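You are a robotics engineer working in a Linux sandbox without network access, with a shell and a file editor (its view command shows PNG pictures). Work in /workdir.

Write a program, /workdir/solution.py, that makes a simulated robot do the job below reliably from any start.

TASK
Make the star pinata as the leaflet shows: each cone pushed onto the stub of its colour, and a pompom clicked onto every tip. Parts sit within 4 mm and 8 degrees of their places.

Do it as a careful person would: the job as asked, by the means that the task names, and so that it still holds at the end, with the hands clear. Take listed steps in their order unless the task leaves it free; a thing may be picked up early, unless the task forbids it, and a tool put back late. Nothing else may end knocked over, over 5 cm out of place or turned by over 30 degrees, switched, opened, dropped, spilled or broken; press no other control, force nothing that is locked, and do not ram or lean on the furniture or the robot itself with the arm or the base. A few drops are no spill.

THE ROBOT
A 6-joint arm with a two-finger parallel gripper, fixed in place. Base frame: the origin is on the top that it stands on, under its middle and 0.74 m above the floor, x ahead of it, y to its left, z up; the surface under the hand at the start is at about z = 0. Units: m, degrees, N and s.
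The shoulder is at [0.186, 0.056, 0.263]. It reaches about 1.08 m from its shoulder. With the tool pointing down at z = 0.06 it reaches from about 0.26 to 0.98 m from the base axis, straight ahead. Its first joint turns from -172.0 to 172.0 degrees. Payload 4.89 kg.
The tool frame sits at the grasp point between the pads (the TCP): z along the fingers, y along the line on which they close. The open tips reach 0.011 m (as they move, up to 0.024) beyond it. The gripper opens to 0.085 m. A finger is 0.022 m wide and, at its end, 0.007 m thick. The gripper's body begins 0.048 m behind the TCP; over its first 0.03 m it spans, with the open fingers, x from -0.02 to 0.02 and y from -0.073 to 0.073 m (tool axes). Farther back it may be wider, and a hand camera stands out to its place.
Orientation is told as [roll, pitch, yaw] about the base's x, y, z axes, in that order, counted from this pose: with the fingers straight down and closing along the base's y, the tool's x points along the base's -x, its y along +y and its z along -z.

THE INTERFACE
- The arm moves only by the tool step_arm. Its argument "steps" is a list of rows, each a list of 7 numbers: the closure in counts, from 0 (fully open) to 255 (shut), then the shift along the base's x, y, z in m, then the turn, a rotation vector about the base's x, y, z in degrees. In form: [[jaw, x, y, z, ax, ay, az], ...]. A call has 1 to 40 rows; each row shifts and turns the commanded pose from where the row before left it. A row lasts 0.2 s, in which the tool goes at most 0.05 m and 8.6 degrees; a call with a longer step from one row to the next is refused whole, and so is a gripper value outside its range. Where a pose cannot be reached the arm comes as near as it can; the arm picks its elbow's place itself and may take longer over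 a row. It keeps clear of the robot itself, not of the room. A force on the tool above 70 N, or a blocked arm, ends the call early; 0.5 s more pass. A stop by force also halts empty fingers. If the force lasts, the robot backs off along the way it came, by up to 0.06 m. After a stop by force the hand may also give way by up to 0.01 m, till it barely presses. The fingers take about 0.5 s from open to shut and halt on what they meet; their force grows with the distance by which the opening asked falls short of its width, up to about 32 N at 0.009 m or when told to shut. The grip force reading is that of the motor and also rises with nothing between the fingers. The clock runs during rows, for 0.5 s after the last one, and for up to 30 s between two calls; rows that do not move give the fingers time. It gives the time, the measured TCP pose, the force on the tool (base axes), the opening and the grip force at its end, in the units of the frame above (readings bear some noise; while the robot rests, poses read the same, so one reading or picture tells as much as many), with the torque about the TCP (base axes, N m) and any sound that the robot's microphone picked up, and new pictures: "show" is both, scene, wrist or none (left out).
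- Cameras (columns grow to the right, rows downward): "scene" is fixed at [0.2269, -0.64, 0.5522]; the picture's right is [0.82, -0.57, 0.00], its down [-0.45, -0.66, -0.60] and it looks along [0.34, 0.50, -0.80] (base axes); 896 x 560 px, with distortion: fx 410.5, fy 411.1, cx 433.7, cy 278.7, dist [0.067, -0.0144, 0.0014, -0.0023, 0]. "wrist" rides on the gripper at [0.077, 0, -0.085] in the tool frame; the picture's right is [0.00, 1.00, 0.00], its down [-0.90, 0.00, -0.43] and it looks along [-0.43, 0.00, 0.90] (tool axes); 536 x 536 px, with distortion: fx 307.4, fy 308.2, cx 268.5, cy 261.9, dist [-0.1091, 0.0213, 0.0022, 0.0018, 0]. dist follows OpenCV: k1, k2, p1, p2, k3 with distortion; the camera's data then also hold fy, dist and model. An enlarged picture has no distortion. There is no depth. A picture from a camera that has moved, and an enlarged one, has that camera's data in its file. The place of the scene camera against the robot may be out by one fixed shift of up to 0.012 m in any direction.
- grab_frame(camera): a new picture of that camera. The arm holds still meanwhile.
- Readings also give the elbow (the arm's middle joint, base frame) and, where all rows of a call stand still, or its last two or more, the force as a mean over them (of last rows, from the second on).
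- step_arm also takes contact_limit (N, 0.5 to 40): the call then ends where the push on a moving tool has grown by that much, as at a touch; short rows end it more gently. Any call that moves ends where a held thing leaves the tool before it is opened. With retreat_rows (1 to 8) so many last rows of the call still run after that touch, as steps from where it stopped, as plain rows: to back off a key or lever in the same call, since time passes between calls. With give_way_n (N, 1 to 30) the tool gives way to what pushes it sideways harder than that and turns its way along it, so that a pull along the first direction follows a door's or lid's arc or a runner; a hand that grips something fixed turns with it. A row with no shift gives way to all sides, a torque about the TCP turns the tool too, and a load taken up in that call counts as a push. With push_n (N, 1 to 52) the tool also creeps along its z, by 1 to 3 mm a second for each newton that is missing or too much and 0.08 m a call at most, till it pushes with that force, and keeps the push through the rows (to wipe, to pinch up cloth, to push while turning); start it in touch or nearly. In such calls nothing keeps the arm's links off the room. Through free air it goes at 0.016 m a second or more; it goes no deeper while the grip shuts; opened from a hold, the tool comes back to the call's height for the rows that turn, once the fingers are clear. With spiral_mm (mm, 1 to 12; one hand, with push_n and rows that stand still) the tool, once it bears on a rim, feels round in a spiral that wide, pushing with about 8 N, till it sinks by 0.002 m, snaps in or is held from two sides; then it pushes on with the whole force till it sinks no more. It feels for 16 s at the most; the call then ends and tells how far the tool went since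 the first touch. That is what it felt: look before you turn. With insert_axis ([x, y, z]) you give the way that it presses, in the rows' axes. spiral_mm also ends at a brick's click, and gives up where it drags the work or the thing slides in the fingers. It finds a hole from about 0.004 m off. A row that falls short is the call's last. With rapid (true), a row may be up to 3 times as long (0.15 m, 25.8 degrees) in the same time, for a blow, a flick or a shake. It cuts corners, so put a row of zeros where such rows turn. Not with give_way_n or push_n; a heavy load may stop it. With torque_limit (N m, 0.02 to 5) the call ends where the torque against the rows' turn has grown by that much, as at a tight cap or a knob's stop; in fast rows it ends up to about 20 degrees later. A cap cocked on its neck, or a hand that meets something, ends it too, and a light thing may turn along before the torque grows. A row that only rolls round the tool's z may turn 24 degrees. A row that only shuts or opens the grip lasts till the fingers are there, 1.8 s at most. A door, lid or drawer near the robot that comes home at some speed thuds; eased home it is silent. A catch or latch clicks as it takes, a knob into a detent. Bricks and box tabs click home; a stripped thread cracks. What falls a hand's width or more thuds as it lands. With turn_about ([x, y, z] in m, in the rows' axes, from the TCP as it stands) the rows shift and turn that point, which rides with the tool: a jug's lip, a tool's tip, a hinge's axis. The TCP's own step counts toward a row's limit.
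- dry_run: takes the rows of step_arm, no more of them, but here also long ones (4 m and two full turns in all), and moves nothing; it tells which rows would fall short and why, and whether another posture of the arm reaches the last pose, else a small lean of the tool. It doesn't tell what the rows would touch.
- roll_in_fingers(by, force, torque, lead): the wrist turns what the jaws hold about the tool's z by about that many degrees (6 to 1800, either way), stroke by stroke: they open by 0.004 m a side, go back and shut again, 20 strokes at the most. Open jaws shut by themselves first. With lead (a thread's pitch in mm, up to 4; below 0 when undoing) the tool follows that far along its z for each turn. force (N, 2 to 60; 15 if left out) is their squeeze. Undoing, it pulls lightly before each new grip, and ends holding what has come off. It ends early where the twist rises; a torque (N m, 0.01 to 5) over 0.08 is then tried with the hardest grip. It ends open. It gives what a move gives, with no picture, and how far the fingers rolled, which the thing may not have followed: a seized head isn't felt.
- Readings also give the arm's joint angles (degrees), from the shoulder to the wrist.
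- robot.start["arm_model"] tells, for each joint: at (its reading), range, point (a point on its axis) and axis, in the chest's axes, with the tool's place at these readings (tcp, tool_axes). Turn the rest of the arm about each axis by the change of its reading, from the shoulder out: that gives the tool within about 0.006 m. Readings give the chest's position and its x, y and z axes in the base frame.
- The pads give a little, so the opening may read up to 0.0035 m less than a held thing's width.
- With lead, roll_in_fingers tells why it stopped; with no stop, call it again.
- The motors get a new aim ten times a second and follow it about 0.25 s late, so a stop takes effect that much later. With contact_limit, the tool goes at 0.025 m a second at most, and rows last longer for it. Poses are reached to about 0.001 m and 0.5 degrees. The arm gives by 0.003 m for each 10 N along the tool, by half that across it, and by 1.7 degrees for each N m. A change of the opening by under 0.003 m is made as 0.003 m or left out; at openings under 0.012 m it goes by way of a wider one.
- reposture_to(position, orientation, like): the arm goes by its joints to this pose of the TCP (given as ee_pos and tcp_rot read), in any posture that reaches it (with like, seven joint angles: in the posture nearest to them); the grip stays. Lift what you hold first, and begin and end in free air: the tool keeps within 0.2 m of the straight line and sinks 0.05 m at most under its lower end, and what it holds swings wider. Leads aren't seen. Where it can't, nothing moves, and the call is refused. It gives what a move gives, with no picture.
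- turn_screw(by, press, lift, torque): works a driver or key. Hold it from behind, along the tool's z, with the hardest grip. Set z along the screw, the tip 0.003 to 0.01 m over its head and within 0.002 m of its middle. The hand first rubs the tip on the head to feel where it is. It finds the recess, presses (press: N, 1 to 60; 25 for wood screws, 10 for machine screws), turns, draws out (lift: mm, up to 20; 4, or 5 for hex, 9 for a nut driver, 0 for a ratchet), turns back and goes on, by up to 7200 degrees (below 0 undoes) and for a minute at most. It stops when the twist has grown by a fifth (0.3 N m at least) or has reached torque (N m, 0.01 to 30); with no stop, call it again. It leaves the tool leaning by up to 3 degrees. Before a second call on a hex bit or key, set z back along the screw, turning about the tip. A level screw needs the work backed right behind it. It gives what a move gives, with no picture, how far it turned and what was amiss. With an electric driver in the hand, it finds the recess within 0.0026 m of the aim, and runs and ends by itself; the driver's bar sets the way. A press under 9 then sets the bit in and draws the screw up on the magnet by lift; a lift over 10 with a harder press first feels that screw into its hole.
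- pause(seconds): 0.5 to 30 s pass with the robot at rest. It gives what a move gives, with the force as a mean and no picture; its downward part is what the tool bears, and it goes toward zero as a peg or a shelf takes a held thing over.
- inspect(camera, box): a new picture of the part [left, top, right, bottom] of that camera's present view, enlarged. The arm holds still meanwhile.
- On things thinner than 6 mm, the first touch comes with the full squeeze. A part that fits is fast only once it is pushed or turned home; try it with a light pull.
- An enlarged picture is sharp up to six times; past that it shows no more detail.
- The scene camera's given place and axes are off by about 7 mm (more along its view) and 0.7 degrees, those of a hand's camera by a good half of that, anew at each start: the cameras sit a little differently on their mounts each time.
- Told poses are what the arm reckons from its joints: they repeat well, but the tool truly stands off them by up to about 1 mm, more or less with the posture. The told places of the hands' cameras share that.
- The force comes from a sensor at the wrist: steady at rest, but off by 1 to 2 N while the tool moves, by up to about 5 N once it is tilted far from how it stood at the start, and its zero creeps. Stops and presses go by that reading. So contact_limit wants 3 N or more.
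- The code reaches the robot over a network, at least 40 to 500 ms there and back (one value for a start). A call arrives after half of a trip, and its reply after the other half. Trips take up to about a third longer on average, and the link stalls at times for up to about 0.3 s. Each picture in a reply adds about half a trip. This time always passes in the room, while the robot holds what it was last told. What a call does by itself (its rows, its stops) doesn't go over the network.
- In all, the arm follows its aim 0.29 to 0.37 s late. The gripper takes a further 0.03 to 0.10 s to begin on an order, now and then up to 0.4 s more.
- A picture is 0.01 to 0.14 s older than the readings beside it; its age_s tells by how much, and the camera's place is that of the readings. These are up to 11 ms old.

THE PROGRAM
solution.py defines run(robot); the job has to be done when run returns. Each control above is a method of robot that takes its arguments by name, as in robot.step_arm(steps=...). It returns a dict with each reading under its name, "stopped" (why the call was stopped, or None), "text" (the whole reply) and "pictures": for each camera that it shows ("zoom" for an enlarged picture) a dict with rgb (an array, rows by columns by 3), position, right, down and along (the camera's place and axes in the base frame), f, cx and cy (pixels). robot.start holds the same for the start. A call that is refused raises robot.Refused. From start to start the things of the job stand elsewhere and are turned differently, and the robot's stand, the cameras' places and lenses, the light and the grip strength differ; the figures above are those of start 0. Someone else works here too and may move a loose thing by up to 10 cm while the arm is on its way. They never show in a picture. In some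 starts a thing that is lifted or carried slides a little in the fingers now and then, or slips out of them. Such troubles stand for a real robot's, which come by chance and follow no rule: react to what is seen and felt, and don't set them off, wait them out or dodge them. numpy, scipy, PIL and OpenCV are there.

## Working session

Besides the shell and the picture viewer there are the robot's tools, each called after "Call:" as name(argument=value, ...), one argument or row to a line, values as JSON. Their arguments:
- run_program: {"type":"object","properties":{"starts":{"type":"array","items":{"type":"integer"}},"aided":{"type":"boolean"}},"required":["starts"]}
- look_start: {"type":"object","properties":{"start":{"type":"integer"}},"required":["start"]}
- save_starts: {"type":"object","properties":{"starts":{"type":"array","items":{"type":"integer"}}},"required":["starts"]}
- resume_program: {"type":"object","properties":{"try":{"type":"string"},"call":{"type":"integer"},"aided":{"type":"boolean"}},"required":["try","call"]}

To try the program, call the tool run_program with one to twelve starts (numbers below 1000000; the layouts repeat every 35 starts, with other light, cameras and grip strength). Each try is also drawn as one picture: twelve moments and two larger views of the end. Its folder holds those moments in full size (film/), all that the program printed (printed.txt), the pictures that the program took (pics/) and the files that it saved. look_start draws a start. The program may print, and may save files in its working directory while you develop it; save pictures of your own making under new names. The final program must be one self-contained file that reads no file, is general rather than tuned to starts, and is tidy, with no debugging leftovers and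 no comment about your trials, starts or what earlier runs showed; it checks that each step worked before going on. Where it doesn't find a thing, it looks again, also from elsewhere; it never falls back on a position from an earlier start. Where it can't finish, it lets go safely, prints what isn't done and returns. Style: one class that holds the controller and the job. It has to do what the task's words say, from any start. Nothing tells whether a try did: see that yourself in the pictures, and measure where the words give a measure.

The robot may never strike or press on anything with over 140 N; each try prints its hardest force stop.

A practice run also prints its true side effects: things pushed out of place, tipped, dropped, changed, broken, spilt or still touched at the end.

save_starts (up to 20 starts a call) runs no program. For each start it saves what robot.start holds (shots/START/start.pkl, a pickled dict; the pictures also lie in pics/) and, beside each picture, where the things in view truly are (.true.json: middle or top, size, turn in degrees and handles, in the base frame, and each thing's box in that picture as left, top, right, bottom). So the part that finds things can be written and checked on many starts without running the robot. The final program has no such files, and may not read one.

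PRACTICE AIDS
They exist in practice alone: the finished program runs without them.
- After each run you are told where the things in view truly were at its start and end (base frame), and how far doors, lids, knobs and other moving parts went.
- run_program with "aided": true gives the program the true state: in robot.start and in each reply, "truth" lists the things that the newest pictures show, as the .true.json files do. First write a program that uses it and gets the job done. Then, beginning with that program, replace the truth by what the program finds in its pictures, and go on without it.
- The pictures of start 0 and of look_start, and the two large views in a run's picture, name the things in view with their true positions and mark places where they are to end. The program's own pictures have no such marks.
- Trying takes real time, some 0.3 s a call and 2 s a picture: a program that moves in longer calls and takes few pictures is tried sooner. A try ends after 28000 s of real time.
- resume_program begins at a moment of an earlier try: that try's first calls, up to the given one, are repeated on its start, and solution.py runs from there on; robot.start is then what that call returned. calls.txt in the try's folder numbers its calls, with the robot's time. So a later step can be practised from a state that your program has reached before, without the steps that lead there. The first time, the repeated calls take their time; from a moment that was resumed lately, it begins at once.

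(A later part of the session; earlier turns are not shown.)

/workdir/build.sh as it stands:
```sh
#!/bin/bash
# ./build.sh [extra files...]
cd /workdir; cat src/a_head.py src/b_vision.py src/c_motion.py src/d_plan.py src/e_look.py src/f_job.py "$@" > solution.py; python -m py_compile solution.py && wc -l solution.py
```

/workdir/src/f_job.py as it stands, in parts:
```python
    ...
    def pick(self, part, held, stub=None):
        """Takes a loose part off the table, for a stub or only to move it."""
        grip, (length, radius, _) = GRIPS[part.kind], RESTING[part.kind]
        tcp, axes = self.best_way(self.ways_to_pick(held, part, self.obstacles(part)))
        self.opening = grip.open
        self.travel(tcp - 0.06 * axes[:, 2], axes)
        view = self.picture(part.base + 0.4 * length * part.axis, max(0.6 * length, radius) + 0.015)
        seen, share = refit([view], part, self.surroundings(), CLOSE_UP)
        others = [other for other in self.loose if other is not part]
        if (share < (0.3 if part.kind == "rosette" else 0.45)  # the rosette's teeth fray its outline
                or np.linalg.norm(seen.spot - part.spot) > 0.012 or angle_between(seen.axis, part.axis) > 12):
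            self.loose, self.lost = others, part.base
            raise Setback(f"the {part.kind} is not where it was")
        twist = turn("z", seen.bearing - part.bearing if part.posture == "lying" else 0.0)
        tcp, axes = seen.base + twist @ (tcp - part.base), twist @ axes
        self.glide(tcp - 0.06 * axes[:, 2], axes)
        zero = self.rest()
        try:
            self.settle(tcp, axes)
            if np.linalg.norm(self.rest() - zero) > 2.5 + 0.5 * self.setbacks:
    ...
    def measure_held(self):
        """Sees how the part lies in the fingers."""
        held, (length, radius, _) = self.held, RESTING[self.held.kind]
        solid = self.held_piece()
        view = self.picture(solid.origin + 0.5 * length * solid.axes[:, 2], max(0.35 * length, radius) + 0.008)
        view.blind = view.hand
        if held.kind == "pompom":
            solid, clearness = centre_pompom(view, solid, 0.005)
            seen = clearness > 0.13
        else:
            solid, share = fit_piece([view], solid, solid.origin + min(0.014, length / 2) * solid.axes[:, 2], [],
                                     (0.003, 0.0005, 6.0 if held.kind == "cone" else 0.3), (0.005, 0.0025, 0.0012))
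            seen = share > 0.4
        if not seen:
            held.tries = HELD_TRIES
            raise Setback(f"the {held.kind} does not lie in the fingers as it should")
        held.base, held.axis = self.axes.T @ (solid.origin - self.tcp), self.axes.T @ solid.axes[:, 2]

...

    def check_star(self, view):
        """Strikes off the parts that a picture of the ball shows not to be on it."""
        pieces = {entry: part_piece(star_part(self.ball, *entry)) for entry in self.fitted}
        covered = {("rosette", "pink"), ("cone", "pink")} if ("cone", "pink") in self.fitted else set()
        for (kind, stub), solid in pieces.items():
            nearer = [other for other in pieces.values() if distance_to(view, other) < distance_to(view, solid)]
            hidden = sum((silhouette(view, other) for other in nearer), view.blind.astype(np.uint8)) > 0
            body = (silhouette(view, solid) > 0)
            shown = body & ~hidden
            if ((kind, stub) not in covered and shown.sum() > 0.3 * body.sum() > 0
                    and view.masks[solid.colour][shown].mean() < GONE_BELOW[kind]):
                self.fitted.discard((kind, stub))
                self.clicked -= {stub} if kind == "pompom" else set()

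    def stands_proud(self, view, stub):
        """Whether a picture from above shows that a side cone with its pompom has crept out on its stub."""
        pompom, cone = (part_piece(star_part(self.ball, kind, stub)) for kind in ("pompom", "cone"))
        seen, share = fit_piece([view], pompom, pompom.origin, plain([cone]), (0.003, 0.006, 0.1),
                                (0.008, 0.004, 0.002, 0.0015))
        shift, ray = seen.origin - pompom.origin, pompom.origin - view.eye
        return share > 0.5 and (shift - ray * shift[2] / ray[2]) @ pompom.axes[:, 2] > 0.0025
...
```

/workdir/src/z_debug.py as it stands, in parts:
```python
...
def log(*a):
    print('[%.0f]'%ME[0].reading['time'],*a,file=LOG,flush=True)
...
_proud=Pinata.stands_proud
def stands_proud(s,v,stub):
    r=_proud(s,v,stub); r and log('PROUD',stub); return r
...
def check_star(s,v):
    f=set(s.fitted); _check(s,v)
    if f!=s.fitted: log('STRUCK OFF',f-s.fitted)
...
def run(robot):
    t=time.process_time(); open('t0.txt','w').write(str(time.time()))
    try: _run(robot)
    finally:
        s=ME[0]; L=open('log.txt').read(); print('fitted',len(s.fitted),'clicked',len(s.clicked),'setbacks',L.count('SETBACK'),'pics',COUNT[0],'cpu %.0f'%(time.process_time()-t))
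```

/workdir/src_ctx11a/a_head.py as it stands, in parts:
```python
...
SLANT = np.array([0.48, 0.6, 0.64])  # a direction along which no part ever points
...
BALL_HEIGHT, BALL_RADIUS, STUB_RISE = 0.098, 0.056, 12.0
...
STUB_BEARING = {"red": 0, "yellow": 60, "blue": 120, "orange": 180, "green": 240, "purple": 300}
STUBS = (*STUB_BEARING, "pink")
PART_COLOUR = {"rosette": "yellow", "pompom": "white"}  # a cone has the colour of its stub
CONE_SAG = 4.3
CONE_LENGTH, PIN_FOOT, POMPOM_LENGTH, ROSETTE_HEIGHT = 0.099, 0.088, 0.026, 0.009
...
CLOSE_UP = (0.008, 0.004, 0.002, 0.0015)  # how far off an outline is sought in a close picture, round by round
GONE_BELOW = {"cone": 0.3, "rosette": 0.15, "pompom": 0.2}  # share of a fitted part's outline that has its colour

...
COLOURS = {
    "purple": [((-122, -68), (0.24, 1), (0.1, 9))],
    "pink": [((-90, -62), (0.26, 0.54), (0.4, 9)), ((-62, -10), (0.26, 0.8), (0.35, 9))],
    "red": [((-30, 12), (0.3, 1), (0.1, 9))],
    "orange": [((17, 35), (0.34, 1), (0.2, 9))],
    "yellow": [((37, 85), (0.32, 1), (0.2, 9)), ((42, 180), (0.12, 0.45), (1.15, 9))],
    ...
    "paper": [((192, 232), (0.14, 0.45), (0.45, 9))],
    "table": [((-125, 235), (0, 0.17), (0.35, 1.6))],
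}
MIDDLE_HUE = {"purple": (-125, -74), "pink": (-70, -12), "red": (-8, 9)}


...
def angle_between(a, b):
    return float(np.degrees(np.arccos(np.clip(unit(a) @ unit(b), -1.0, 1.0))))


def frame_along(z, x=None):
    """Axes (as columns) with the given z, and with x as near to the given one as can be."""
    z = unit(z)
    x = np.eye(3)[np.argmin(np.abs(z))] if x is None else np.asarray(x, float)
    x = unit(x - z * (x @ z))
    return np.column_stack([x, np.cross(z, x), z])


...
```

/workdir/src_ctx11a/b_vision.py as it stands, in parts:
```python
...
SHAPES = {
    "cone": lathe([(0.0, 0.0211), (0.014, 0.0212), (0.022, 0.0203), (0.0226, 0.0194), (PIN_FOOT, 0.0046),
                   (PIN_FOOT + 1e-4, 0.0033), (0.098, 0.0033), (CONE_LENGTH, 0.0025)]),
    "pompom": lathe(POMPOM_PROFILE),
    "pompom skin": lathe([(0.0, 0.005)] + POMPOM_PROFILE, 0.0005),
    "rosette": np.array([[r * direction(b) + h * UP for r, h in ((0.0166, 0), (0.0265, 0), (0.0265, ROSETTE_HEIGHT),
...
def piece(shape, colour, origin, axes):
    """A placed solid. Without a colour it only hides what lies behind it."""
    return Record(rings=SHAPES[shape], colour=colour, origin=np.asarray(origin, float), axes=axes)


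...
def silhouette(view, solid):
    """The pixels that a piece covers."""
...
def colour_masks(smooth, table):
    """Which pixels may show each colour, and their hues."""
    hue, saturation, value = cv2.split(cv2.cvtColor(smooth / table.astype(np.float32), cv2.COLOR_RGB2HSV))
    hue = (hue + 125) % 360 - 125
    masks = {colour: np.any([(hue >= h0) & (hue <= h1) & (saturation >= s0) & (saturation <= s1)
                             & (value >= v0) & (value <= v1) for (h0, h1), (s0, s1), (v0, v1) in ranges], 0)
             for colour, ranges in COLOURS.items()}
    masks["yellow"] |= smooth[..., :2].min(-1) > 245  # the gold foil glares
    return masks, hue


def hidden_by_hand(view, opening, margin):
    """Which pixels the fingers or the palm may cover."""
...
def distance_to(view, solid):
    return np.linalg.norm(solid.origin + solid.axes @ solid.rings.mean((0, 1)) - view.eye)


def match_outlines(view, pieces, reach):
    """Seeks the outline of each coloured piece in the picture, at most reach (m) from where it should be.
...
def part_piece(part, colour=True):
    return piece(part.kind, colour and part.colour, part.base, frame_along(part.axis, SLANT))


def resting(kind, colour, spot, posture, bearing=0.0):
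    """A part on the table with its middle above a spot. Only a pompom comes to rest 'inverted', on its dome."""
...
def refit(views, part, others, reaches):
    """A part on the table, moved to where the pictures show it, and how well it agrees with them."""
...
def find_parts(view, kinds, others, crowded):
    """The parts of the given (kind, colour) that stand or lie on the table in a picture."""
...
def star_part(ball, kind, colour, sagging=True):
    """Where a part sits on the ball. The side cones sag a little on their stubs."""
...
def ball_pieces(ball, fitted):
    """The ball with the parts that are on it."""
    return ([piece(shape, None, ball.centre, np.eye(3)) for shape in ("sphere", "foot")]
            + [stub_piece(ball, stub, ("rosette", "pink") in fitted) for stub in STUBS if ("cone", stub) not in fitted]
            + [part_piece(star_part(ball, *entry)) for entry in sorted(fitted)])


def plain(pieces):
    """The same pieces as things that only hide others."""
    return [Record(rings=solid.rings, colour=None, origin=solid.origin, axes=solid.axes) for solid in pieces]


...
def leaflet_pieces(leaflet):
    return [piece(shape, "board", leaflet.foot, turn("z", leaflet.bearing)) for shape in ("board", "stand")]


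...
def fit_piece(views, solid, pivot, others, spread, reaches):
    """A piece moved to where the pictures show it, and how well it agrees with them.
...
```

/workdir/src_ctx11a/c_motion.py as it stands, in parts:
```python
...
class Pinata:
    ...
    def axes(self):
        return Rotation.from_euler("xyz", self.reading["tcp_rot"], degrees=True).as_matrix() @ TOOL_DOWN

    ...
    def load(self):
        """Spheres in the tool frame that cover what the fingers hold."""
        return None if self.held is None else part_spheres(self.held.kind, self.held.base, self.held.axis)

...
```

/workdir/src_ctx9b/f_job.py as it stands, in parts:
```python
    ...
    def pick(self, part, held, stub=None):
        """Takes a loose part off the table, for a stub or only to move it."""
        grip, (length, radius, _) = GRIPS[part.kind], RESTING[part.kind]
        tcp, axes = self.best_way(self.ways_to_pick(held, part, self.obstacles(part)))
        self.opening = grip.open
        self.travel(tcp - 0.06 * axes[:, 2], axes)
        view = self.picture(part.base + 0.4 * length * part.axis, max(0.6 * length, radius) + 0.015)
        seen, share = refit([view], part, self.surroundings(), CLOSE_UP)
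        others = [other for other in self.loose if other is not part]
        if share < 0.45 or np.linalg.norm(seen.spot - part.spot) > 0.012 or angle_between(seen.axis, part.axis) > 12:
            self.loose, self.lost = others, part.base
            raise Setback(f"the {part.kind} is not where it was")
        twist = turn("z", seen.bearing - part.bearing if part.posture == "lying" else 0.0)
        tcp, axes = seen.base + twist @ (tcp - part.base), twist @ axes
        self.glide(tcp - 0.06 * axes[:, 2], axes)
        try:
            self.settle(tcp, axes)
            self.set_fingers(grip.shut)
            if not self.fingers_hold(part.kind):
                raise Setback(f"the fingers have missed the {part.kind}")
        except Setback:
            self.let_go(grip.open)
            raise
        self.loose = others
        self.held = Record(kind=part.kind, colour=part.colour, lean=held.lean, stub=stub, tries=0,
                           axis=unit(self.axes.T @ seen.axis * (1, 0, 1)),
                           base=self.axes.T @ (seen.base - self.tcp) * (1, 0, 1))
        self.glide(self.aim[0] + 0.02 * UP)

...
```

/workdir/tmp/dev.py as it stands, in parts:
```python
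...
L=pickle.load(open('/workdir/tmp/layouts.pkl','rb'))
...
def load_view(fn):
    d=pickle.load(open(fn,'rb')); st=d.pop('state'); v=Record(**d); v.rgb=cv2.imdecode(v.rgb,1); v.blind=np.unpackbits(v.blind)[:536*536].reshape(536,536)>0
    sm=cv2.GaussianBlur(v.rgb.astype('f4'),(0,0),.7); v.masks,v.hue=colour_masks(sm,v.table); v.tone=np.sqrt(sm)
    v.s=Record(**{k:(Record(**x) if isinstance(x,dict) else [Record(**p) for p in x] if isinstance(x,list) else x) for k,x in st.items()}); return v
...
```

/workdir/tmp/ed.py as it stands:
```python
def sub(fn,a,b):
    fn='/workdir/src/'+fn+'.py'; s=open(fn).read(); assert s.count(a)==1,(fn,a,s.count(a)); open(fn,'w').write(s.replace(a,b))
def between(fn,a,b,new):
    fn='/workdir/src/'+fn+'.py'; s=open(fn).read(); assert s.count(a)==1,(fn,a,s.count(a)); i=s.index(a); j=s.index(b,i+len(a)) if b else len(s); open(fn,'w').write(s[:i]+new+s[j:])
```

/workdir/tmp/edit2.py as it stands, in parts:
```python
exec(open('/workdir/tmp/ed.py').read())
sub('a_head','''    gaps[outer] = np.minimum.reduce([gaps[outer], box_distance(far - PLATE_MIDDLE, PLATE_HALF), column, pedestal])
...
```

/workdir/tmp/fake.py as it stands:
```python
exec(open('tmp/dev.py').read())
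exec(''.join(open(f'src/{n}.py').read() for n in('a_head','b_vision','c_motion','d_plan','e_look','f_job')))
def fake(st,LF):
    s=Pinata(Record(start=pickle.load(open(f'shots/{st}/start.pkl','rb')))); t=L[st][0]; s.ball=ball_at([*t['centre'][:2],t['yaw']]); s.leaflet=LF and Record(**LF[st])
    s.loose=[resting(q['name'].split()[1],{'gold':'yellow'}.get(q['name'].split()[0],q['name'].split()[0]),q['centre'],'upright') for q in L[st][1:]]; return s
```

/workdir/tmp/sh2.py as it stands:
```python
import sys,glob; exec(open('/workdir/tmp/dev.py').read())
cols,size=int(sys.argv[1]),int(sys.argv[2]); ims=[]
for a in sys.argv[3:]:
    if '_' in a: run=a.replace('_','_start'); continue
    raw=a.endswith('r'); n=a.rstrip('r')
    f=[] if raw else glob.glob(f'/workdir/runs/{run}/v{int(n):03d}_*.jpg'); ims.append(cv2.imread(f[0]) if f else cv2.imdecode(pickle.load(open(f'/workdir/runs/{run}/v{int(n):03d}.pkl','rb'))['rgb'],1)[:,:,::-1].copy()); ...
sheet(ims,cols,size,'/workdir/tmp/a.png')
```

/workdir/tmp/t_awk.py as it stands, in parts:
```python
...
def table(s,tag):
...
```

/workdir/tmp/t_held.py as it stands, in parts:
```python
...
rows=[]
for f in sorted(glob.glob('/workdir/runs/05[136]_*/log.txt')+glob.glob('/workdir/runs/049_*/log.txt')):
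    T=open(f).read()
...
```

```bash
cd /workdir && python - <<'EOF'
import re,glob,subprocess
args=[]
for f in sorted(glob.glob('/workdir/runs/05[136]_*/log.txt')+glob.glob('/workdir/runs/049_*/log.txt')):
    T=open(f).read(); run=f[14:-8].replace('start','')
    for m in re.finditer(r"pick \('rosette'.*\n.*refit (\d+) (\[.*\]) share (\S+)",T):
        if float(m[3])<.46: print(run,m.groups()); args+=[run,m[1]]
    for m in re.finditer(r"refit (\d+) (\[.*\]) share (\S+) .*\n.*SETBACK the pompom is not where",T): print(run,'pompom',m.groups()); args+=[run,m[1]]
    for m in re.finditer(r"fit_piece (\w+) \[(\d+), (\d+)\] (.*)\n.*SETBACK the ball is not where",T):
        if '82' not in run or m[1]=='pink': print(run,m.groups()); args+=[run,m[2],m[3]]
subprocess.run(['python','tmp/sh2.py','6','220']+args)
EOF
grep -B3 "rosette is not" runs/056_start71/log.txt | cut -c1-150
```

```text
049_57 ('87', '[-0.7, 2.8]', '0.40')
049_68 pompom ('102', '[0.0, 0.0]', '0.00')
051_58 ('28', '[0.7, -1.8]', '0.40')
051_58 pompom ('130', '[0.0, 0.0]', '0.00')
051_66 ('76', '[-0.9, -0.7]', '0.45')
051_66 pompom ('113', '[0.0, 0.0]', '0.00')
051_69 ('83', '[-1.8, -1.2]', '0.38')
053_87 pompom ('102', '[0.0, 0.0]', '0.00')
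056_112 pompom ('160', '[0.0, 0.0]', '0.00')
056_82 ('pink', '90', '91', 'shift [-0.6, 0.4, 1.0] tilt 0.2 share 0.39')
056_85 ('90', '[0.9, 2.9]', '0.42')
056_85 pompom ('123', '[0.0, 0.0]', '0.00')
056_85 ('pink', '92', '93', 'shift [-0.3, 0.2, 0.4] tilt 0.3 share 0.45')
056_88 pompom ('101', '[0.0, 0.0]', '0.00')
[584]   slide 21.4/20.0 True end(h,v) [-0.4, 0.6] 7(-0.4,-0.4):1.6(0.1,1.0) 8(-0.4,0.1):0.7(0.9,0.3) 12(-0.9,-0.0):0.7(1.6,-0.1) 20(-0.1,-0.1):0.8(-0.
[588] ---- call 423 fitted 6 clicked 0
[594] look_at_ball -> (74, [507.8, -460.3], 344.0, 9)
[599] SETBACK the rosette is not where it was ['advance:2075', 'advance:1990', 'fetch:1956', 'look_again:1607']
```

View /workdir/tmp/a.png

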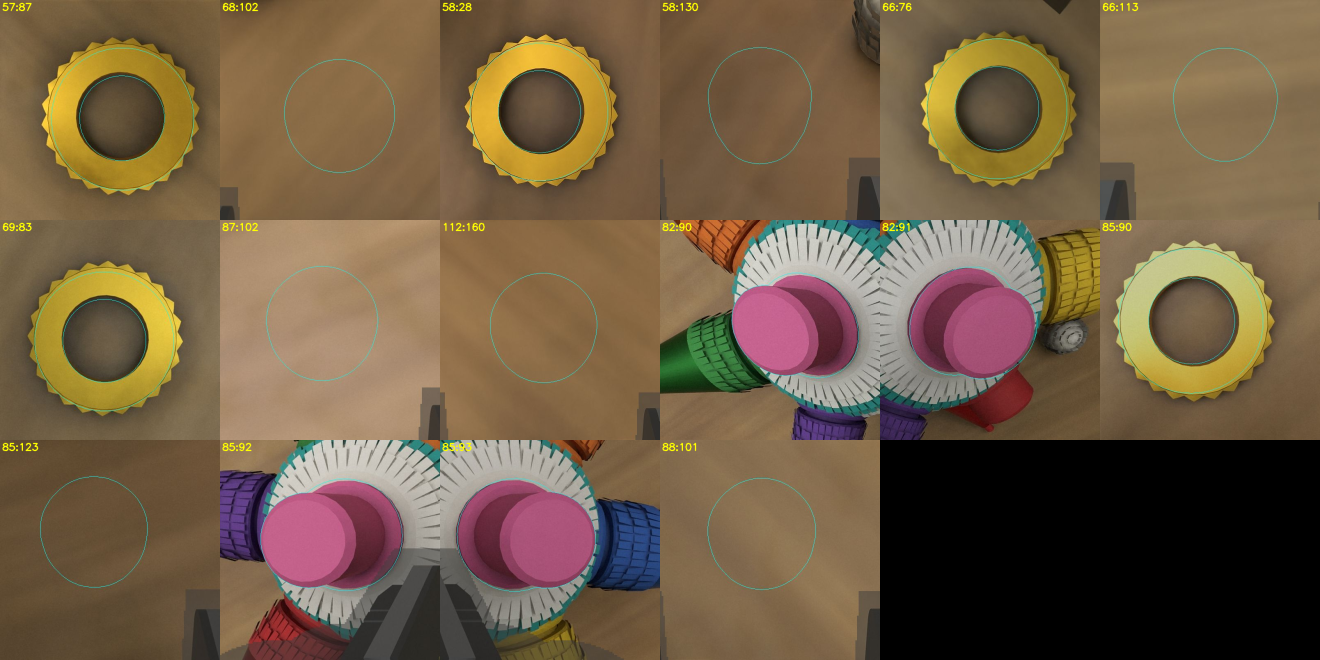

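```bash
cd /workdir && cat > tmp/t_pink.py <<'EOF'
exec(open('/workdir/tmp/fake.py').read())
for run,n,xy in (('056_start82',90,(270,250)),('056_start82',91,(290,260)),('056_start85',92,(210,240)),('056_start85',93,(330,240))):
    v=load_view(f'/workdir/runs/{run}/v{n:03d}.pkl'); yy,xx=np.mgrid[:536,:536]; ring=np.hypot(xx-xy[0],yy-xy[1])<70
    h,s,val=cv2.split(cv2.cvtColor((v.rgb/v.table).astype('f4'),cv2.COLOR_RGB2HSV)); 
    print(run,n,'table',v.table,'rgb',np.median(v.rgb[ring],0),'hsv',[np.percentile(x[ring],[10,50,90]).round(2).tolist() for x in(v.hue,s,val)],'pink',v.masks['pink'][ring].mean().round(2))
for run,ns in (('056_start82',(85,87,88,89)),('056_start85',(87,89,90,91))):
    print([pickle.load(open(f'/workdir/runs/{run}/v{n:03d}.pkl','rb'))['table'].tolist() for n in ns])
EOF
python tmp/t_pink.py
cat > tmp/t_check.py <<'EOF'
exec(open('/workdir/tmp/fake.py').read())
import re
out=[]
for f in sorted(glob.glob('/workdir/runs/05[136]_*/log.txt')):
    run=f[14:-8]; L=re.findall(r"look_at_ball -> \((\d+), \[(\S+), (\S+)\], (\S+),",open(f).read())
    for n,x,y,b in L[2::2]:
        v=load_view(f'/workdir/runs/{run}/v{int(n):03d}.pkl'); ball=Record(centre=np.array([float(x)/1e3,float(y)/1e3,BALL_HEIGHT]),bearing=float(b))
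        ent=sorted(v.s.fitted); pieces=[part_piece(star_part(ball,*e)) for e in ent]
        if not ent: continue
        sh={i:np.mean(~np.isnan(o)) for i,_,_,o,_ in match_outlines(v,pieces+plain(ball_pieces(ball,set())[:2]),0.003)}
        for i,e in enumerate(ent):
            if e[0]=='cone' and e[1]!='pink':
                solid=pieces[i]; nearer=[o for o in pieces if distance_to(v,o)<distance_to(v,solid)]
                hidden=sum((silhouette(v,o) for o in nearer),v.blind.astype(np.uint8))>0; body=silhouette(v,solid)>0; shown=body&~hidden
                out.append((run,int(n),e[1],v.masks[solid.colour][shown].mean() if shown.any() else np.nan,sh.get(i,np.nan),shown.sum()/body.sum()))
pickle.dump(out,open('/workdir/tmp/check.pkl','wb'))
bad=[o for o in out if o[0]=='056_start82' and o[2]=='red']; good=[o for o in out if o not in bad]
print('fallen',[(round(o[3],2),round(o[4],2)) for o in bad])
for c in STUB_BEARING:
    g=[o for o in good if o[2]==c]; print(c,len(g),'cover',np.nanpercentile([o[3] for o in g],[0,1,10,50]).round(2),'share',np.nanpercentile([o[4] for o in g],[0,1,10,50]).round(2))
print([(o[0][2:],o[1],o[2],round(o[3],2),round(o[4],2),round(o[5],2)) for o in sorted(good,key=lambda o:o[4])[:10]])
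EOF
python tmp/t_check.py | sed 's/np.float64//g'
```

```text
056_start82 90 table [139. 113.  81.] rgb [198. 100. 144.] hsv [[-84.29, -83.63, -82.66], [0.5, 0.5, 0.51], [1.74, 1.78, 1.81]] pink 1.0
056_start82 91 table [96. 76. 50.] rgb [168.  81. 120.] hsv [[-90.24, -89.41, -88.56], [0.55, 0.55, 0.56], [2.32, 2.4, 2.46]] pink 0.01
056_start85 92 table [157. 124.  94.] rgb [196.  97. 139.] hsv [[-80.87, -80.23, -79.29], [0.46, 0.47, 0.47], [1.46, 1.48, 1.51]] pink 1.0
056_start85 93 table [113.  89.  59.] rgb [171.  83. 121.] hsv [[-89.14, -88.28, 212.52], [0.53, 0.55, 0.56], [1.83, 2.05, 2.1]] pink 0.27
[[180.0, 145.0, 111.0], [151.0, 124.0, 90.0], [96.0, 77.0, 53.0], [86.0, 69.0, 46.0]]
[[143.0, 113.0, 84.0], [157.0, 124.0, 94.0], [115.0, 94.0, 69.0], [92.0, 74.0, 54.0]]
fallen [((0.63), (0.23)), ((0.53), (0.07)), ((0.56), (0.1)), ((0.56), (0.1)), ((0.54), (0.12)), ((0.58), (0.12)), ((0.34), (0.0)), ((0.34), (0.0)), ((0.34), (0.0)), ((0.34), (0.0)), ((0.37), (0.0)), ((0.35), (0.0))]
red 327 cover [0.86 0.88 0.93 0.95] share [0.54 0.65 0.75 0.84]
yellow 302 cover [0.87 0.87 0.94 0.98] share [0.41 0.45 0.75 0.85]
blue 278 cover [0.88 0.9  0.92 0.94] share [0.41 0.62 0.76 0.85]
orange 294 cover [0.73 0.76 0.81 0.91] share [0.59 0.67 0.76 0.85]
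green 338 cover [0.69 0.7  0.72 0.8 ] share [0.54 0.69 0.75 0.83]
purple 345 cover [0.9  0.91 0.93 0.96] share [0.51 0.69 0.74 0.84]
[('3_start87', 174, 'yellow', (0.89), (0.41), (1.0)), ('6_start74', 130, 'blue', (0.88), (0.41), (1.0)), ('6_start82', 137, 'yellow', (0.93), (0.43), (1.0)), ('6_start82', 161, 'yellow', (0.92), (0.44), (1.0)), ('6_start82', 199, 'yellow', (0.92), (0.45), (1.0)), ('6_start82', 175, 'yellow', (0.92), (0.45), (1.0)), ('6_start78', 113, 'blue', (0.88), (0.46), (1.0)), ('1_start66', 115, 'purple', (0.91), (0.51), (1.0)), ('6_start82', 185, 'yellow', (0.92), (0.51), (1.0)), ('6_start82', 147, 'yellow', (0.92), (0.52), (1.0))]
```

```bash
cd /workdir && sed -n '/^def star_part/,/^def ball_at/p;/^def refit(/,/^def explain/p;/^def fit_piece/,/^def edges_in/p' src/b_vision.py; sed -n 1,36p src/b_vision.py | grep -n -i "rosette"; cat > tmp/t_gold.py <<'EOF'
exec(open('/workdir/tmp/fake.py').read())
import re
def gold(v):
    h,s,val=cv2.split(cv2.cvtColor(cv2.GaussianBlur(v.rgb.astype('f4'),(0,0),.7)/v.table.astype('f4'),cv2.COLOR_RGB2HSV)); v.masks['gold']=v.masks['yellow']|(v.masks['paper']&(val>1.4))
R=[]
for f in sorted(glob.glob('/workdir/runs/05[136]_*/log.txt')):
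    run=f[14:-8]; T=open(f).read()
    for m in re.finditer(r"fit \('rosette', 'pink'\)\n.*?\[(\d+)\] shift.*\n.*\n.*?yellow \[(\d+)\] shift",T):
        for n in m.groups():
            v=load_view(f'/workdir/runs/{run}/v{int(n):03d}.pkl'); gold(v); h=v.s.held; tcp,A=v.tool; v.blind=hidden_by_hand(v,v.s.width,0.0015); r=[]
            for c in('yellow','gold'):
                so=piece('rosette',c,tcp+A@h.base,frame_along(A@h.axis,SLANT)); r.append(fit_piece([v],so,so.origin+.0045*so.axes[:,2],[],(.003,.0005,.3),(.005,.0025,.0012)))
            R.append((r[0][1],r[1][1],1e3*np.linalg.norm(r[0][0].origin-r[1][0].origin)))
R=np.array(R); print(len(R),np.percentile(R,[0,10,50,90,100],axis=0).round(2))
EOF
python tmp/t_gold.py
```

```text
def refit(views, part, others, reaches):
    """A part on the table, moved to where the pictures show it, and how well it agrees with them."""
    def moved(x):
        return resting(part.kind, part.colour, x[:2], part.posture, x[2])

    x, share = fit_outlines(lambda x: [(view, [part_piece(moved(x))] + others) for view in views],
                            [*part.spot, part.bearing], [0.02, 0.02, 30.0], reaches)
    return moved(x), share


def explain_blob(view, kind, colour, middle, hidden, postures):
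def star_part(ball, kind, colour, sagging=True):
    """Where a part sits on the ball. The side cones sag a little on their stubs."""
    if colour == "pink":
        axis = UP
        base = (COLLAR_TOP + (kind != "rosette") * ROSETTE_HEIGHT) * UP
    else:
        axis = direction(ball.bearing + STUB_BEARING[colour], STUB_RISE - sagging * CONE_SAG)
        base = (COLLAR_TOP + sagging * 0.0015) * direction(ball.bearing + STUB_BEARING[colour], STUB_RISE)
    return Record(kind=kind, colour=PART_COLOUR.get(kind, colour), stub=colour,
                  base=ball.centre + base + (kind == "pompom") * PIN_FOOT * axis, axis=axis)


def stub_piece(ball, colour, ringed):
    """A stub. The top one may be ringed by the rosette, which hides its collar."""
    shape = "side stub" if colour != "pink" else "ringed stub" if ringed else "top stub"
    return piece(shape, colour, ball.centre, frame_along(stub_end(ball, colour)[1], SLANT))


def ball_pieces(ball, fitted):
    """The ball with the parts that are on it."""
    return ([piece(shape, None, ball.centre, np.eye(3)) for shape in ("sphere", "foot")]
            + [stub_piece(ball, stub, ("rosette", "pink") in fitted) for stub in STUBS if ("cone", stub) not in fitted]
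            + [part_piece(star_part(ball, *entry)) for entry in sorted(fitted)])


def plain(pieces):
    """The same pieces as things that only hide others."""
    return [Record(rings=solid.rings, colour=None, origin=solid.origin, axes=solid.axes) for solid in pieces]


def ball_at(x):
def fit_piece(views, solid, pivot, others, spread, reaches):
    """A piece moved to where the pictures show it, and how well it agrees with them.

    spread tells how far it may be off: across its axis, along it (m) and in tilt (degrees)."""
    def placed(x):
        return displaced(solid, pivot, np.concatenate([solid.axes @ x[:3], solid.axes[:, :2] @ x[3:]]))

    x, share = fit_outlines(lambda x: [(view, [placed(x)] + others) for view in views], np.zeros(5),
                            np.repeat(spread, (2, 1, 2)), reaches)
    return placed(x), share


def edges_in(view, blur):
21:    "rosette": np.array([[r * direction(b) + h * UP for r, h in ((0.0166, 0), (0.0265, 0), (0.0265, ROSETTE_HEIGHT),
22:                                                                 (0.0166, ROSETTE_HEIGHT))]
29:    "ringed stub": lathe([(COLLAR_TOP + ROSETTE_HEIGHT, STUB_RADIUS), (TOP_STUB_END - STUB_CHAMFER, STUB_RADIUS),
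58 [[0.62 0.42 0.  ]
 [0.64 0.59 0.  ]
 [0.75 0.74 0.  ]
 [0.82 0.82 0.12]
 [0.84 0.84 0.57]]
```

```bash
cd /workdir && python - <<'EOF'
exec(open('/workdir/tmp/ed.py').read())
sub('a_head','''PART_COLOUR = {"rosette": "yellow", "pompom": "white"}''','''PART_COLOUR = {"rosette": "gold", "pompom": "white"}''')
sub('a_head','''    "pink": [((-90, -62), (0.26, 0.54), (0.4, 9)), ((-62, -10), (0.26, 0.8), (0.35, 9))],
''','''    "pink": [((-90, -62), (0.26, 0.54), (0.4, 9)), ((-102, -62), (0.26, 0.64), (1.6, 9)),
             ((-62, -10), (0.26, 0.8), (0.35, 9))],
''')
sub('a_head','''    "table": [((-125, 235), (0, 0.17), (0.35, 1.6))],
}
''','''    "table": [((-125, 235), (0, 0.17), (0.35, 1.6))],
}
COLOURS["gold"] = COLOURS["yellow"] + [((180, 232), (0.12, 0.5), (1.4, 9))]  # the flat rosette may mirror the lamp
''')
sub('b_vision','''    masks["yellow"] |= smooth[..., :2].min(-1) > 245  # the gold foil glares
''','''    for foil in ("yellow", "gold"):
        masks[foil] |= smooth[..., :2].min(-1) > 245
''')
EOF
./build.sh; cat > tmp/t_gold2.py <<'EOF'
exec(open('/workdir/tmp/fake.py').read())
import re
P=[];A=[];PU=[]
for f in sorted(glob.glob('/workdir/runs/05[136]_*/log.txt')):
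    run=f[14:-8]; L=re.findall(r"look_at_ball -> \((\d+), \[(\S+), (\S+)\], (\S+),",open(f).read()); k=0
    for n,x,y,b in L:
        D=pickle.load(open(f'/workdir/runs/{run}/v{int(n):03d}.pkl','rb')); F=D['state']['fitted']
        if len(F) not in(6,7) or k>3: continue
        k+=1; v=load_view(f'/workdir/runs/{run}/v{int(n):03d}.pkl'); ball=Record(centre=np.array([float(x)/1e3,float(y)/1e3,BALL_HEIGHT]),bearing=float(b))
        so=part_piece(star_part(ball,'rosette','pink')); body=silhouette(v,so)>0; sh=[np.mean(~np.isnan(o)) for _,_,_,o,_ in match_outlines(v,[so],0.003)]
        (P if len(F)==7 else A).append((v.masks['gold'][body].mean(),v.masks['yellow'][body].mean(),v.masks['pink'][body].mean()))
        pu=silhouette(v,part_piece(star_part(ball,'cone','purple')))>0; PU.append(v.masks['pink'][pu].mean())
print('present gold,yellow,pink',len(P),np.percentile(P,[0,10,50,100],axis=0).round(2).tolist()); print('absent',len(A),np.percentile(A,[0,50,90,100],axis=0).round(2).tolist()); print('pink on purple',np.percentile(PU,[50,90,100]))
for run,n in (('056_start73',117),('056_start84',151),('056_start71',75)):
    v=load_view(f'/workdir/runs/{run}/v{n:03d}.pkl'); print([(p.kind,p.spot.round(3),round(p.score,2)) for p in find_parts(v,[('rosette','gold')],plain(ball_pieces(v.s.ball,v.s.fitted))+plain(leaflet_pieces(v.s.leaflet)),True)])
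EOF
python tmp/t_gold2.py
```

```text
2029 solution.py
present gold,yellow,pink 29 [[0.91, 0.67, 0.01], [0.91, 0.91, 0.02], [0.92, 0.92, 0.03], [0.94, 0.94, 0.04]]
absent 41 [[0.51, 0.0, 0.34], [0.56, 0.0, 0.35], [0.57, 0.06, 0.36], [0.58, 0.29, 0.37]]
pink on purple [0.0163 0.03   0.037 ]
[('rosette', array([ 0.909, -0.221]), np.float64(0.62))]
[('rosette', array([ 0.54, -0.74]), np.float64(0.69))]
[('rosette', array([ 0.485, -0.731]), np.float64(0.65))]
```

```bash
cd /workdir && sed -n 19,24p src/b_vision.py; cat > tmp/t_gold3.py <<'EOF'
exec(open('/workdir/tmp/fake.py').read())
import re
W=[];C=[];H=[]
for f in sorted(glob.glob('/workdir/runs/05[136]_*/log.txt')):
    run=f[14:-8]; T=open(f).read(); lv=lambda n:load_view(f'/workdir/runs/{run}/v{int(n):03d}.pkl')
    m=re.search(r"pick \('rosette', 'yellow', 'upright', \[(\S+), (\S+)\].*\n.*refit (\d+)",T)
    if m: W.append(lv(int(m[3])-1)); C.append((lv(m[3]),np.array([float(m[1]),float(m[2])])/1e3))
    m=re.search(r"fit \('rosette', 'pink'\)\n.*?\[(\d+)\] shift.*\n.*\n.*?yellow \[(\d+)\] shift",T)
    if m: H.append(lv(m[2]))
W+=[load_view(f'/workdir/runs/{run}/v{n:03d}.pkl') for run,n in (('056_start73',117),('056_start84',151),('056_start71',75))]
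for v in H: v.blind=hidden_by_hand(v,v.s.width,0.0015)
S0=SHAPES['rosette'].copy()
for ro,ri in((.0265,.0166),(.0275,.0166),(.0282,.0163),(.029,.016)):
    S=S0.copy(); r=np.linalg.norm(S[...,:2],axis=-1,keepdims=True); S[...,:2]*=np.where(r>.02,ro,ri)/r; SHAPES['rosette']=S
    w=[max([p.score for p in find_parts(v,[('rosette','gold')],plain(ball_pieces(v.s.ball,v.s.fitted))+plain(leaflet_pieces(v.s.leaflet)),True)]+[0]) for v in W]
    c=[refit([v],resting('rosette','gold',x,'upright'),[],CLOSE_UP)[1] for v,x in C]; h=[];d=[]
    for v in H:
        tcp,A=v.tool; so=piece('rosette','gold',tcp+A@v.s.held.base,frame_along(A@v.s.held.axis,SLANT)); s2,sh=fit_piece([v],so,so.origin+.0045*so.axes[:,2],[],(.003,.0005,.3),(.005,.0025,.0012)); h.append(sh); d.append(A.T@(s2.origin-so.origin)*1e3)
    print(ro,'wide',np.percentile(w[:-3],[0,10,50]).round(2),np.round(w[-3:],2),'close',np.percentile(c,[0,10,50]).round(2),'held',np.percentile(h,[0,10,50]).round(2),np.mean(d,0).round(2))
EOF
python tmp/t_gold3.py
```

```text
    "pompom": lathe(POMPOM_PROFILE),
    "pompom skin": lathe([(0.0, 0.005)] + POMPOM_PROFILE, 0.0005),
    "rosette": np.array([[r * direction(b) + h * UP for r, h in ((0.0166, 0), (0.0265, 0), (0.0265, ROSETTE_HEIGHT),
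                                                                 (0.0166, ROSETTE_HEIGHT))]
                         for b in np.linspace(0, 360, 49)]),
    "sphere": lathe([(-BALL_RADIUS * np.cos(a), BALL_RADIUS * np.sin(a)) for a in np.linspace(0.3, 2.8, 8)]),
0.0265 wide [0.   0.49 0.65] [0.62 0.69 0.65] close [0.39 0.43 0.6 ] held [0.43 0.5  0.73] [ 0.21  0.1  -0.33]
0.0275 wide [0.72 0.75 0.8 ] [0.78 0.82 0.77] close [0.48 0.5  0.64] held [0.47 0.56 0.8 ] [ 0.18  0.11 -0.13]
0.0282 wide [0.83 0.9  0.93] [0.91 0.9  0.88] close [0.61 0.64 0.81] held [0.53 0.63 0.88] [ 0.35  0.13 -0.29]
0.029 wide [0.77 0.83 0.92] [0.91 0.77 0.86] close [0.51 0.58 0.78] held [0.46 0.53 0.78] [0.25 0.17 0.12]
```

```bash
cd /workdir && python - <<'EOF'
exec(open('/workdir/tmp/ed.py').read())
sub('b_vision','''((0.0166, 0), (0.0265, 0), (0.0265, ROSETTE_HEIGHT),
                                                                 (0.0166, ROSETTE_HEIGHT))]''','''((0.0163, 0), (0.0282, 0), (0.0282, ROSETTE_HEIGHT),
                                                                 (0.0163, ROSETTE_HEIGHT))]''')
sub('f_job','''        if (share < (0.3 if part.kind == "rosette" else 0.45)  # the rosette's teeth fray its outline
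                or np.linalg.norm(seen.spot - part.spot) > 0.012 or angle_between(seen.axis, part.axis) > 12):
''','''        if share < 0.45 or np.linalg.norm(seen.spot - part.spot) > 0.012 or angle_between(seen.axis, part.axis) > 12:
''')
sub('f_job','''            solid, share = fit_piece([view], solid, solid.origin + min(0.014, length / 2) * solid.axes[:, 2], [],
                                     (0.003, 0.0005, 6.0 if held.kind == "cone" else 0.3), (0.005, 0.0025, 0.0012))
            seen = share > 0.4
''','''            known, pivot = solid, solid.origin + min(0.014, length / 2) * solid.axes[:, 2]
            solid, share = fit_piece([view], known, pivot, [], (0.003, 0.0005, 6.0 if held.kind == "cone" else 0.3),
                                     (0.005, 0.0025, 0.0012))
            if held.kind == "cone" and share < 0.8:  # before a ground of its own colour, only trim what is known
                solid, _ = fit_piece([view], known, pivot, [], (0.001, 0.0005, 0.5), (0.0015, 0.0012))
            seen = share > 0.35
''')
between('f_job','''    def check_star(self, view):''','''    def stands_proud(''','''    def check_star(self, view):
        """Strikes off the parts that a picture of the ball shows not to be on it.

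        A fallen cone may lie under its stub and fill much of its outline, but not to the edges."""
        entries = sorted(self.fitted)
        pieces = [part_piece(star_part(self.ball, *entry)) for entry in entries]
        edges = {index: np.isfinite(offsets).mean() for index, _, _, offsets, _ in match_outlines(view, pieces, 0.003)}
        covered = {("rosette", "pink"), ("cone", "pink")} if ("cone", "pink") in self.fitted else set()
        for index, ((kind, stub), solid) in enumerate(zip(entries, pieces)):
            nearer = [other for other in pieces if distance_to(view, other) < distance_to(view, solid)]
            hidden = sum((silhouette(view, other) for other in nearer), view.blind.astype(np.uint8)) > 0
            body = silhouette(view, solid) > 0
            shown = body & ~hidden
            if (kind, stub) not in covered and shown.sum() > 0.3 * body.sum() > 0:
                filled = view.masks[solid.colour][shown].mean()
                if filled < GONE_BELOW[kind] or (kind == "cone" and filled + edges.get(index, 1.0) < 0.9):
                    self.fitted.discard((kind, stub))
                    self.clicked -= {stub} if kind == "pompom" else set()

''')
sub('a_head','"rosette": 0.15, "pompom": 0.2}','"rosette": 0.75, "pompom": 0.2}')
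EOF
./build.sh; python tmp/lint.py | tail -2; python tmp/t_gold2.py; cat > tmp/t_h82.py <<'EOF'
exec(open('/workdir/tmp/fake.py').read())
for run,n in(('056_start82',57),('049_start68',41),('053_start95',53),('051_start61',72),('056_start112',105)):
    v=load_view(f'/workdir/runs/{run}/v{n:03d}.pkl'); v.blind=hidden_by_hand(v,v.s.width,0.0015); tcp,A=v.tool; h=v.s.held
    so=piece('cone',h.colour,tcp+A@h.base,frame_along(A@h.axis,SLANT)); pv=so.origin+.014*so.axes[:,2]
    for sp,re in(((.003,.0005,6),(.005,.0025,.0012)),((.001,.0005,.5),(.0015,.0012))):
        r,sh=fit_piece([v],so,pv,[],sp,re); print(run,n,(1e3*(r.origin-so.origin)).round(1),'%.1f %.2f'%(angle_between(r.axes[:,2],so.axes[:,2]),sh),end=' | ')
    print()
from collections import defaultdict
S=defaultdict(list)
for f in glob.glob('/workdir/runs/05[136]_*/s0[0-9][0-9][0-9].pkl'):
    for p in pickle.load(open(f,'rb'))['loose']:
        if p.score>0: S[p.kind,p.colour].append(p.score)
for k,x in S.items(): print(k,len(x),np.percentile(x,[0,2,10,50]).round(2))
EOF
python tmp/t_h82.py
```

```text
2036 solution.py
long funcs []
long lines []
present gold,yellow,pink 29 [[0.89, 0.64, 0.02], [0.89, 0.88, 0.03], [0.91, 0.89, 0.04], [0.93, 0.93, 0.05]]
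absent 41 [[0.58, 0.0, 0.29], [0.62, 0.0, 0.31], [0.63, 0.09, 0.31], [0.64, 0.35, 0.32]]
pink on purple [0.0163 0.03   0.037 ]
[('rosette', array([ 0.909, -0.22 ]), np.float64(0.91))]
[('rosette', array([ 0.541, -0.74 ]), np.float64(0.9))]
[('rosette', array([ 0.486, -0.731]), np.float64(0.88))]
056_start82 57 [ 0.6 -0.5  4.1] 3.5 0.67 | 056_start82 57 [-0.1  0.3 -0.6] 0.3 0.31 | 
049_start68 41 [-0.8 -0.  -2.5] 1.1 0.76 | 049_start68 41 [-0.6 -0.2 -2. ] 0.0 0.51 | 
053_start95 53 [-0.2  0.2  0.8] 1.3 0.55 | 053_start95 53 [0.1 0.  0.4] 0.3 0.52 | 
051_start61 72 [-0.2  0.6 -0.8] 0.2 0.52 | 051_start61 72 [-0.1  0.6 -0.7] 0.2 0.53 | 
056_start112 105 [-0.   1.2 -1.1] 0.2 0.52 | 056_start112 105 [-0.1  0.9 -0.9] 0.1 0.37 | 
('pompom', 'white') 3733 [0.6  0.63 0.69 0.81]
('cone', 'blue') 225 [0.62 0.65 0.71 0.77]
('cone', 'yellow') 186 [0.78 0.83 0.87 0.95]
('rosette', 'yellow') 262 [0.6  0.64 0.68 0.8 ]
('cone', 'green') 110 [0.65 0.68 0.72 0.81]
('cone', 'orange') 195 [0.7  0.73 0.79 0.91]
('cone', 'pink') 323 [0.71 0.75 0.84 0.92]
('cone', 'red') 131 [0.65 0.65 0.65 0.88]
('cone', 'purple') 97 [0.73 0.74 0.79 0.91]
```

```bash
cd /workdir && cat > tmp/mkres.py <<'EOF'
import sys,pickle
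d=pickle.load(open(f'/workdir/runs/{sys.argv[1]}/s{int(sys.argv[2]):04d}.pkl','rb'))
for p in d['loose']+[d['held']]:
    if p and p.kind=='rosette': p.colour='gold'
pickle.dump(d,open('/workdir/tmp/resume.pkl','wb'))
EOF
python tmp/mkres.py 056_start82 294; ./build.sh src/z_debug.py
```

```text
2166 solution.py
```

Call:
resume_program(
  try="056_start82",
  call=294,
)

```text
start 82: the program ran to its end; ended at 1665 s after 902 calls; force stops 0; side effects: none; picture: runs/057_start82/film.png
truly, at the start (base frame, m): pinata ball middle [0.559, -0.486, 0.092], turned 105.0 degrees; red cone middle [0.881, -0.514, 0.05], turned 137.0 degrees; yellow cone middle [0.429, -0.289, 0.05], turned -112.0 degrees; blue cone middle [0.969, -0.396, 0.05], turned 149.0 degrees; orange cone middle [0.366, -0.479, 0.05], turned 178.0 degrees; green cone middle [0.695, -0.34, 0.05], turned 35.0 degrees; purple cone middle [0.136, -0.296, 0.05], turned 29.0 degrees; pink cone middle [0.776, -0.423, 0.05], turned -77.0 degrees; gold rosette middle [0.341, -0.177, 0.005], turned 92.0 degrees; white pompom middle [0.262, -0.451, 0.013], turned -60.0 degrees; white pompom middle [0.358, -0.299, 0.013], turned 26.0 degrees; white pompom middle [0.087, -0.407, 0.013], turned 170.0 degrees; white pompom middle [0.412, -0.354, 0.013], turned 70.0 degrees; white pompom middle [0.602, -0.217, 0.013], turned -2.0 degrees; white pompom middle [0.702, -0.258, 0.013], turned 38.0 degrees; white pompom middle [0.655, -0.206, 0.013], turned 78.0 degrees
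truly, at the end (base frame, m): pinata ball middle [0.508, -0.452, 0.092], turned 106.0 degrees; red cone middle [0.478, -0.351, 0.117], turned 12.0 degrees; yellow cone middle [0.405, -0.427, 0.117], turned -108.0 degrees; blue cone middle [0.435, -0.528, 0.117], turned 123.0 degrees; orange cone middle [0.537, -0.553, 0.117], turned 14.0 degrees; green cone middle [0.61, -0.478, 0.117], turned 90.0 degrees; purple cone middle [0.58, -0.375, 0.117], turned -39.0 degrees; pink cone middle [0.508, -0.452, 0.213], turned -97.0 degrees; gold rosette middle [0.508, -0.452, 0.159], turned 93.0 degrees; white pompom middle [0.356, -0.415, 0.123], turned 43.0 degrees; white pompom middle [0.508, -0.452, 0.264], turned -6.0 degrees; white pompom middle [0.551, -0.602, 0.124], turned 6.0 degrees; white pompom middle [0.615, -0.337, 0.123], turned 135.0 degrees; white pompom middle [0.66, -0.49, 0.124], turned 79.0 degrees; white pompom middle [0.4, -0.566, 0.123], turned -8.0 degrees; white pompom middle [0.464, -0.301, 0.123], turned 11.0 degrees
fitted 15 clicked 7 setbacks 1 pics 198 cpu 42
```

```bash
cd /workdir && head -24 runs/057_start82/log.txt | cut -c1-120; grep SETBACK runs/057_start82/log.txt | cut -c1-120; for s in 056_start74 053_start100; do grep -B4 -A8 "disagree" runs/$s/log.txt | cut -c1-120; done; sed -n '/^def fit_mount/,/^def displaced/p;/^def refit_ball/,/^def leaflet_pieces/p' src/b_vision.py
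```

```text
[435] ---- call 294 fitted 3 clicked 0
[442] look_at_ball -> (59, [538.2, -449.2], 105.5, 12)
[442] STRUCK OFF {('cone', 'red')}
[442] survey ([('cone', 'red')], (0.42, None))
[446] survey -> (1, [])
[450] pick ('cone', 'yellow', 'upright', [428.0, -287.0], 52, ())
[458]   refit 62 [0.3, -0.5] share 0.97 upright 0
[467]   landing 0.9 cone 52
[469] pick -> (0.039, 6.9)
[469] SETBACK there is no spot to set the cone down ['<genexpr>:1909', 'relocate:1889', 'g:2092', 'set_down:1693']
[469] ---- call 318 fitted 2 clicked 0
[479] look_at_ball -> (64, [538.9, -449.0], 105.5, 12)
[491] CUT [-57.2  39.4 113.9 110.1  57.5  29.6] stopped in row 16: the force on the tool changed by as much as was asked
[493] set_down -> [488.1, -166.1]
[493] ---- call 327 fitted 2 clicked 0
[501] look_at_ball -> (66, [538.7, -449.0], 105.5, 13)
[506] pick ('cone', 'red', 'lying', [506.7, -354.1], 59, ())
[512]   refit 68 [2.8, -3.9] share 0.74 lying 110
[520]   landing 0.5 cone 59
[522] pick -> (0.039, 4.6)
[544] set_down -> [572.3, -307.1]
[544] ---- call 353 fitted 2 clicked 0
[552] look_at_ball -> (70, [538.8, -449.0], 105.5, 13)
[552] shift_ball (True, [538.8, -449.0], 105, 'to', [518.8, -449.0], 105, 17.8)
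[469] SETBACK there is no spot to set the cone down ['<genexpr>:1909', 'relocate:1889', 'g:2092', 'set_down:1693']
[42]   leaflet [4, 5, 6, 7, 8, 9] [112.9, -539.5] 85.9 share 0.79 d 0.329
[51]   leaflet [10, 11] [95.4, -540.6] 86.5 share 0.59 d 0.337
[51] find_room -> ('leaflet', array([ 0.095, -0.541]), 86, 15, [])
[55] look_at_ball -> (13, [337.1, -453.9], 3.3, 15)
[93] SETBACK the pictures of the ball disagree ['advance:2075', 'advance:1971', 'g:2082', 'calibrate:1571']
[93] ---- call 66 fitted 0 clicked 0
[104] look_at_ball -> (25, [348.2, -508.6], 3.2, 15)
[143] calibrate -> ([-0.0, 1.7, 2.9], array([0.23, 0.09, 0.27]))
[151] look_at_ball -> (36, [349.1, -507.8], 2.9, 15)
[157]   examine 38 [294.3, -596.3] upright 0
[157] pick ('pompom', 'white', 'upright', [294.3, -596.3], 42, ())
[162]   refit 39 [0.3, 0.5] share 0.94 upright 0
[169]   landing 0.4 pompom 42
[36]   leaflet [4, 5, 6, 7, 8] [518.7, -112.8] -1.1 share 0.56 d 0.255
[45]   leaflet [9, 10] [518.2, -108.6] -0.8 share 0.62 d 0.254
[45] find_room -> ('leaflet', array([ 0.518, -0.109]), -1, 15, [])
[50] look_at_ball -> (12, [442.5, -364.1], 164.9, 15)
[88] SETBACK the pictures of the ball disagree ['advance:2072', 'advance:1968', 'g:2079', 'calibrate:1571']
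[88] ---- call 63 fitted 0 clicked 0
[99] look_at_ball -> (24, [524.0, -359.5], 143.4, 15)
[140] calibrate -> ([1.9, -0.1, 1.9], array([0.22, 0.29, 0.23]))
[148] look_at_ball -> (35, [524.3, -354.8], 143.3, 15)
[152] pick ('cone', 'red', 'upright', [542.2, -224.2], 52, ())
[159]   refit 37 [0.4, -0.5] share 0.97 upright 0
[168] pick -> (0.0396, 9.4)
[179] CUT [-44.2  55.3 122.  214.3  50.2 139.6] stopped in row 16: the force on the tool changed by as much as was asked
def refit_ball(views, ball, fitted, others, reaches):
    x, share = fit_outlines(lambda x: [(view, ball_pieces(ball_at(x), fitted) + others) for view in views],
                            [*ball.centre[:2], ball.bearing], [0.02, 0.02, 15.0], reaches)
    return ball_at(x), share


def find_ball(view, fitted, others):
    """The ball, if a picture shows at least four of its stubs or of the cones on them."""
    spots = np.mgrid[-0.5:0.5:0.01, -0.5:0.5:0.01].reshape(2, -1).T
    sight = view.axes[:, 2] / max(-view.axes[2, 2], 0.5)
    spots += (view.eye + (view.eye[2] - BALL_HEIGHT) * sight)[:2]
    centres = np.column_stack([spots, np.full(len(spots), BALL_HEIGHT)])
    blur = 0.006 * view.f / max(view.eye[2] - BALL_HEIGHT, 0.15)
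    soft = {colour: cv2.GaussianBlur((view.masks[colour] & ~view.blind).astype(np.float32), (0, 0), blur)
            for colour in STUBS}
    bearings = np.arange(0, 360, 10)
    around = project(view, centres + 0.069 * direction(bearings, STUB_RISE)[:, None])
    score = sample(soft["pink"], project(view, centres + 0.077 * UP)) + sum(
        np.roll(sample(soft[colour], around), -offset // 10, 0) for colour, offset in STUB_BEARING.items())
    k, spot = np.unravel_index(np.argmax(score), score.shape)
    if score[k, spot] < 2.8:
        return None
    ball, share = refit_ball([view], ball_at([*spots[spot], bearings[k]]), fitted, others, (0.012, 0.006, 0.003, 0.003))
    return ball if share > 0.4 else None


def leaflet_pieces(leaflet):
def fit_mount(views, ball, others):
    """The camera's mount and the ball's place that make pictures of the ball from several sides agree."""
    def scenes(x):
        pieces = ball_pieces(ball_at(x), set()) + others
        return [(remounted(view, x[3:]), pieces) for view in views]

    x, share = fit_outlines(scenes, [*ball.centre[:2], ball.bearing] + 6 * [0.0],
                            [0.02, 0.02, 10.0] + 3 * [0.006] + 3 * [0.5], np.geomspace(0.025, 0.0012, 10))
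    return x[3:], ball_at(x), share


def displaced(solid, pivot, x):
```

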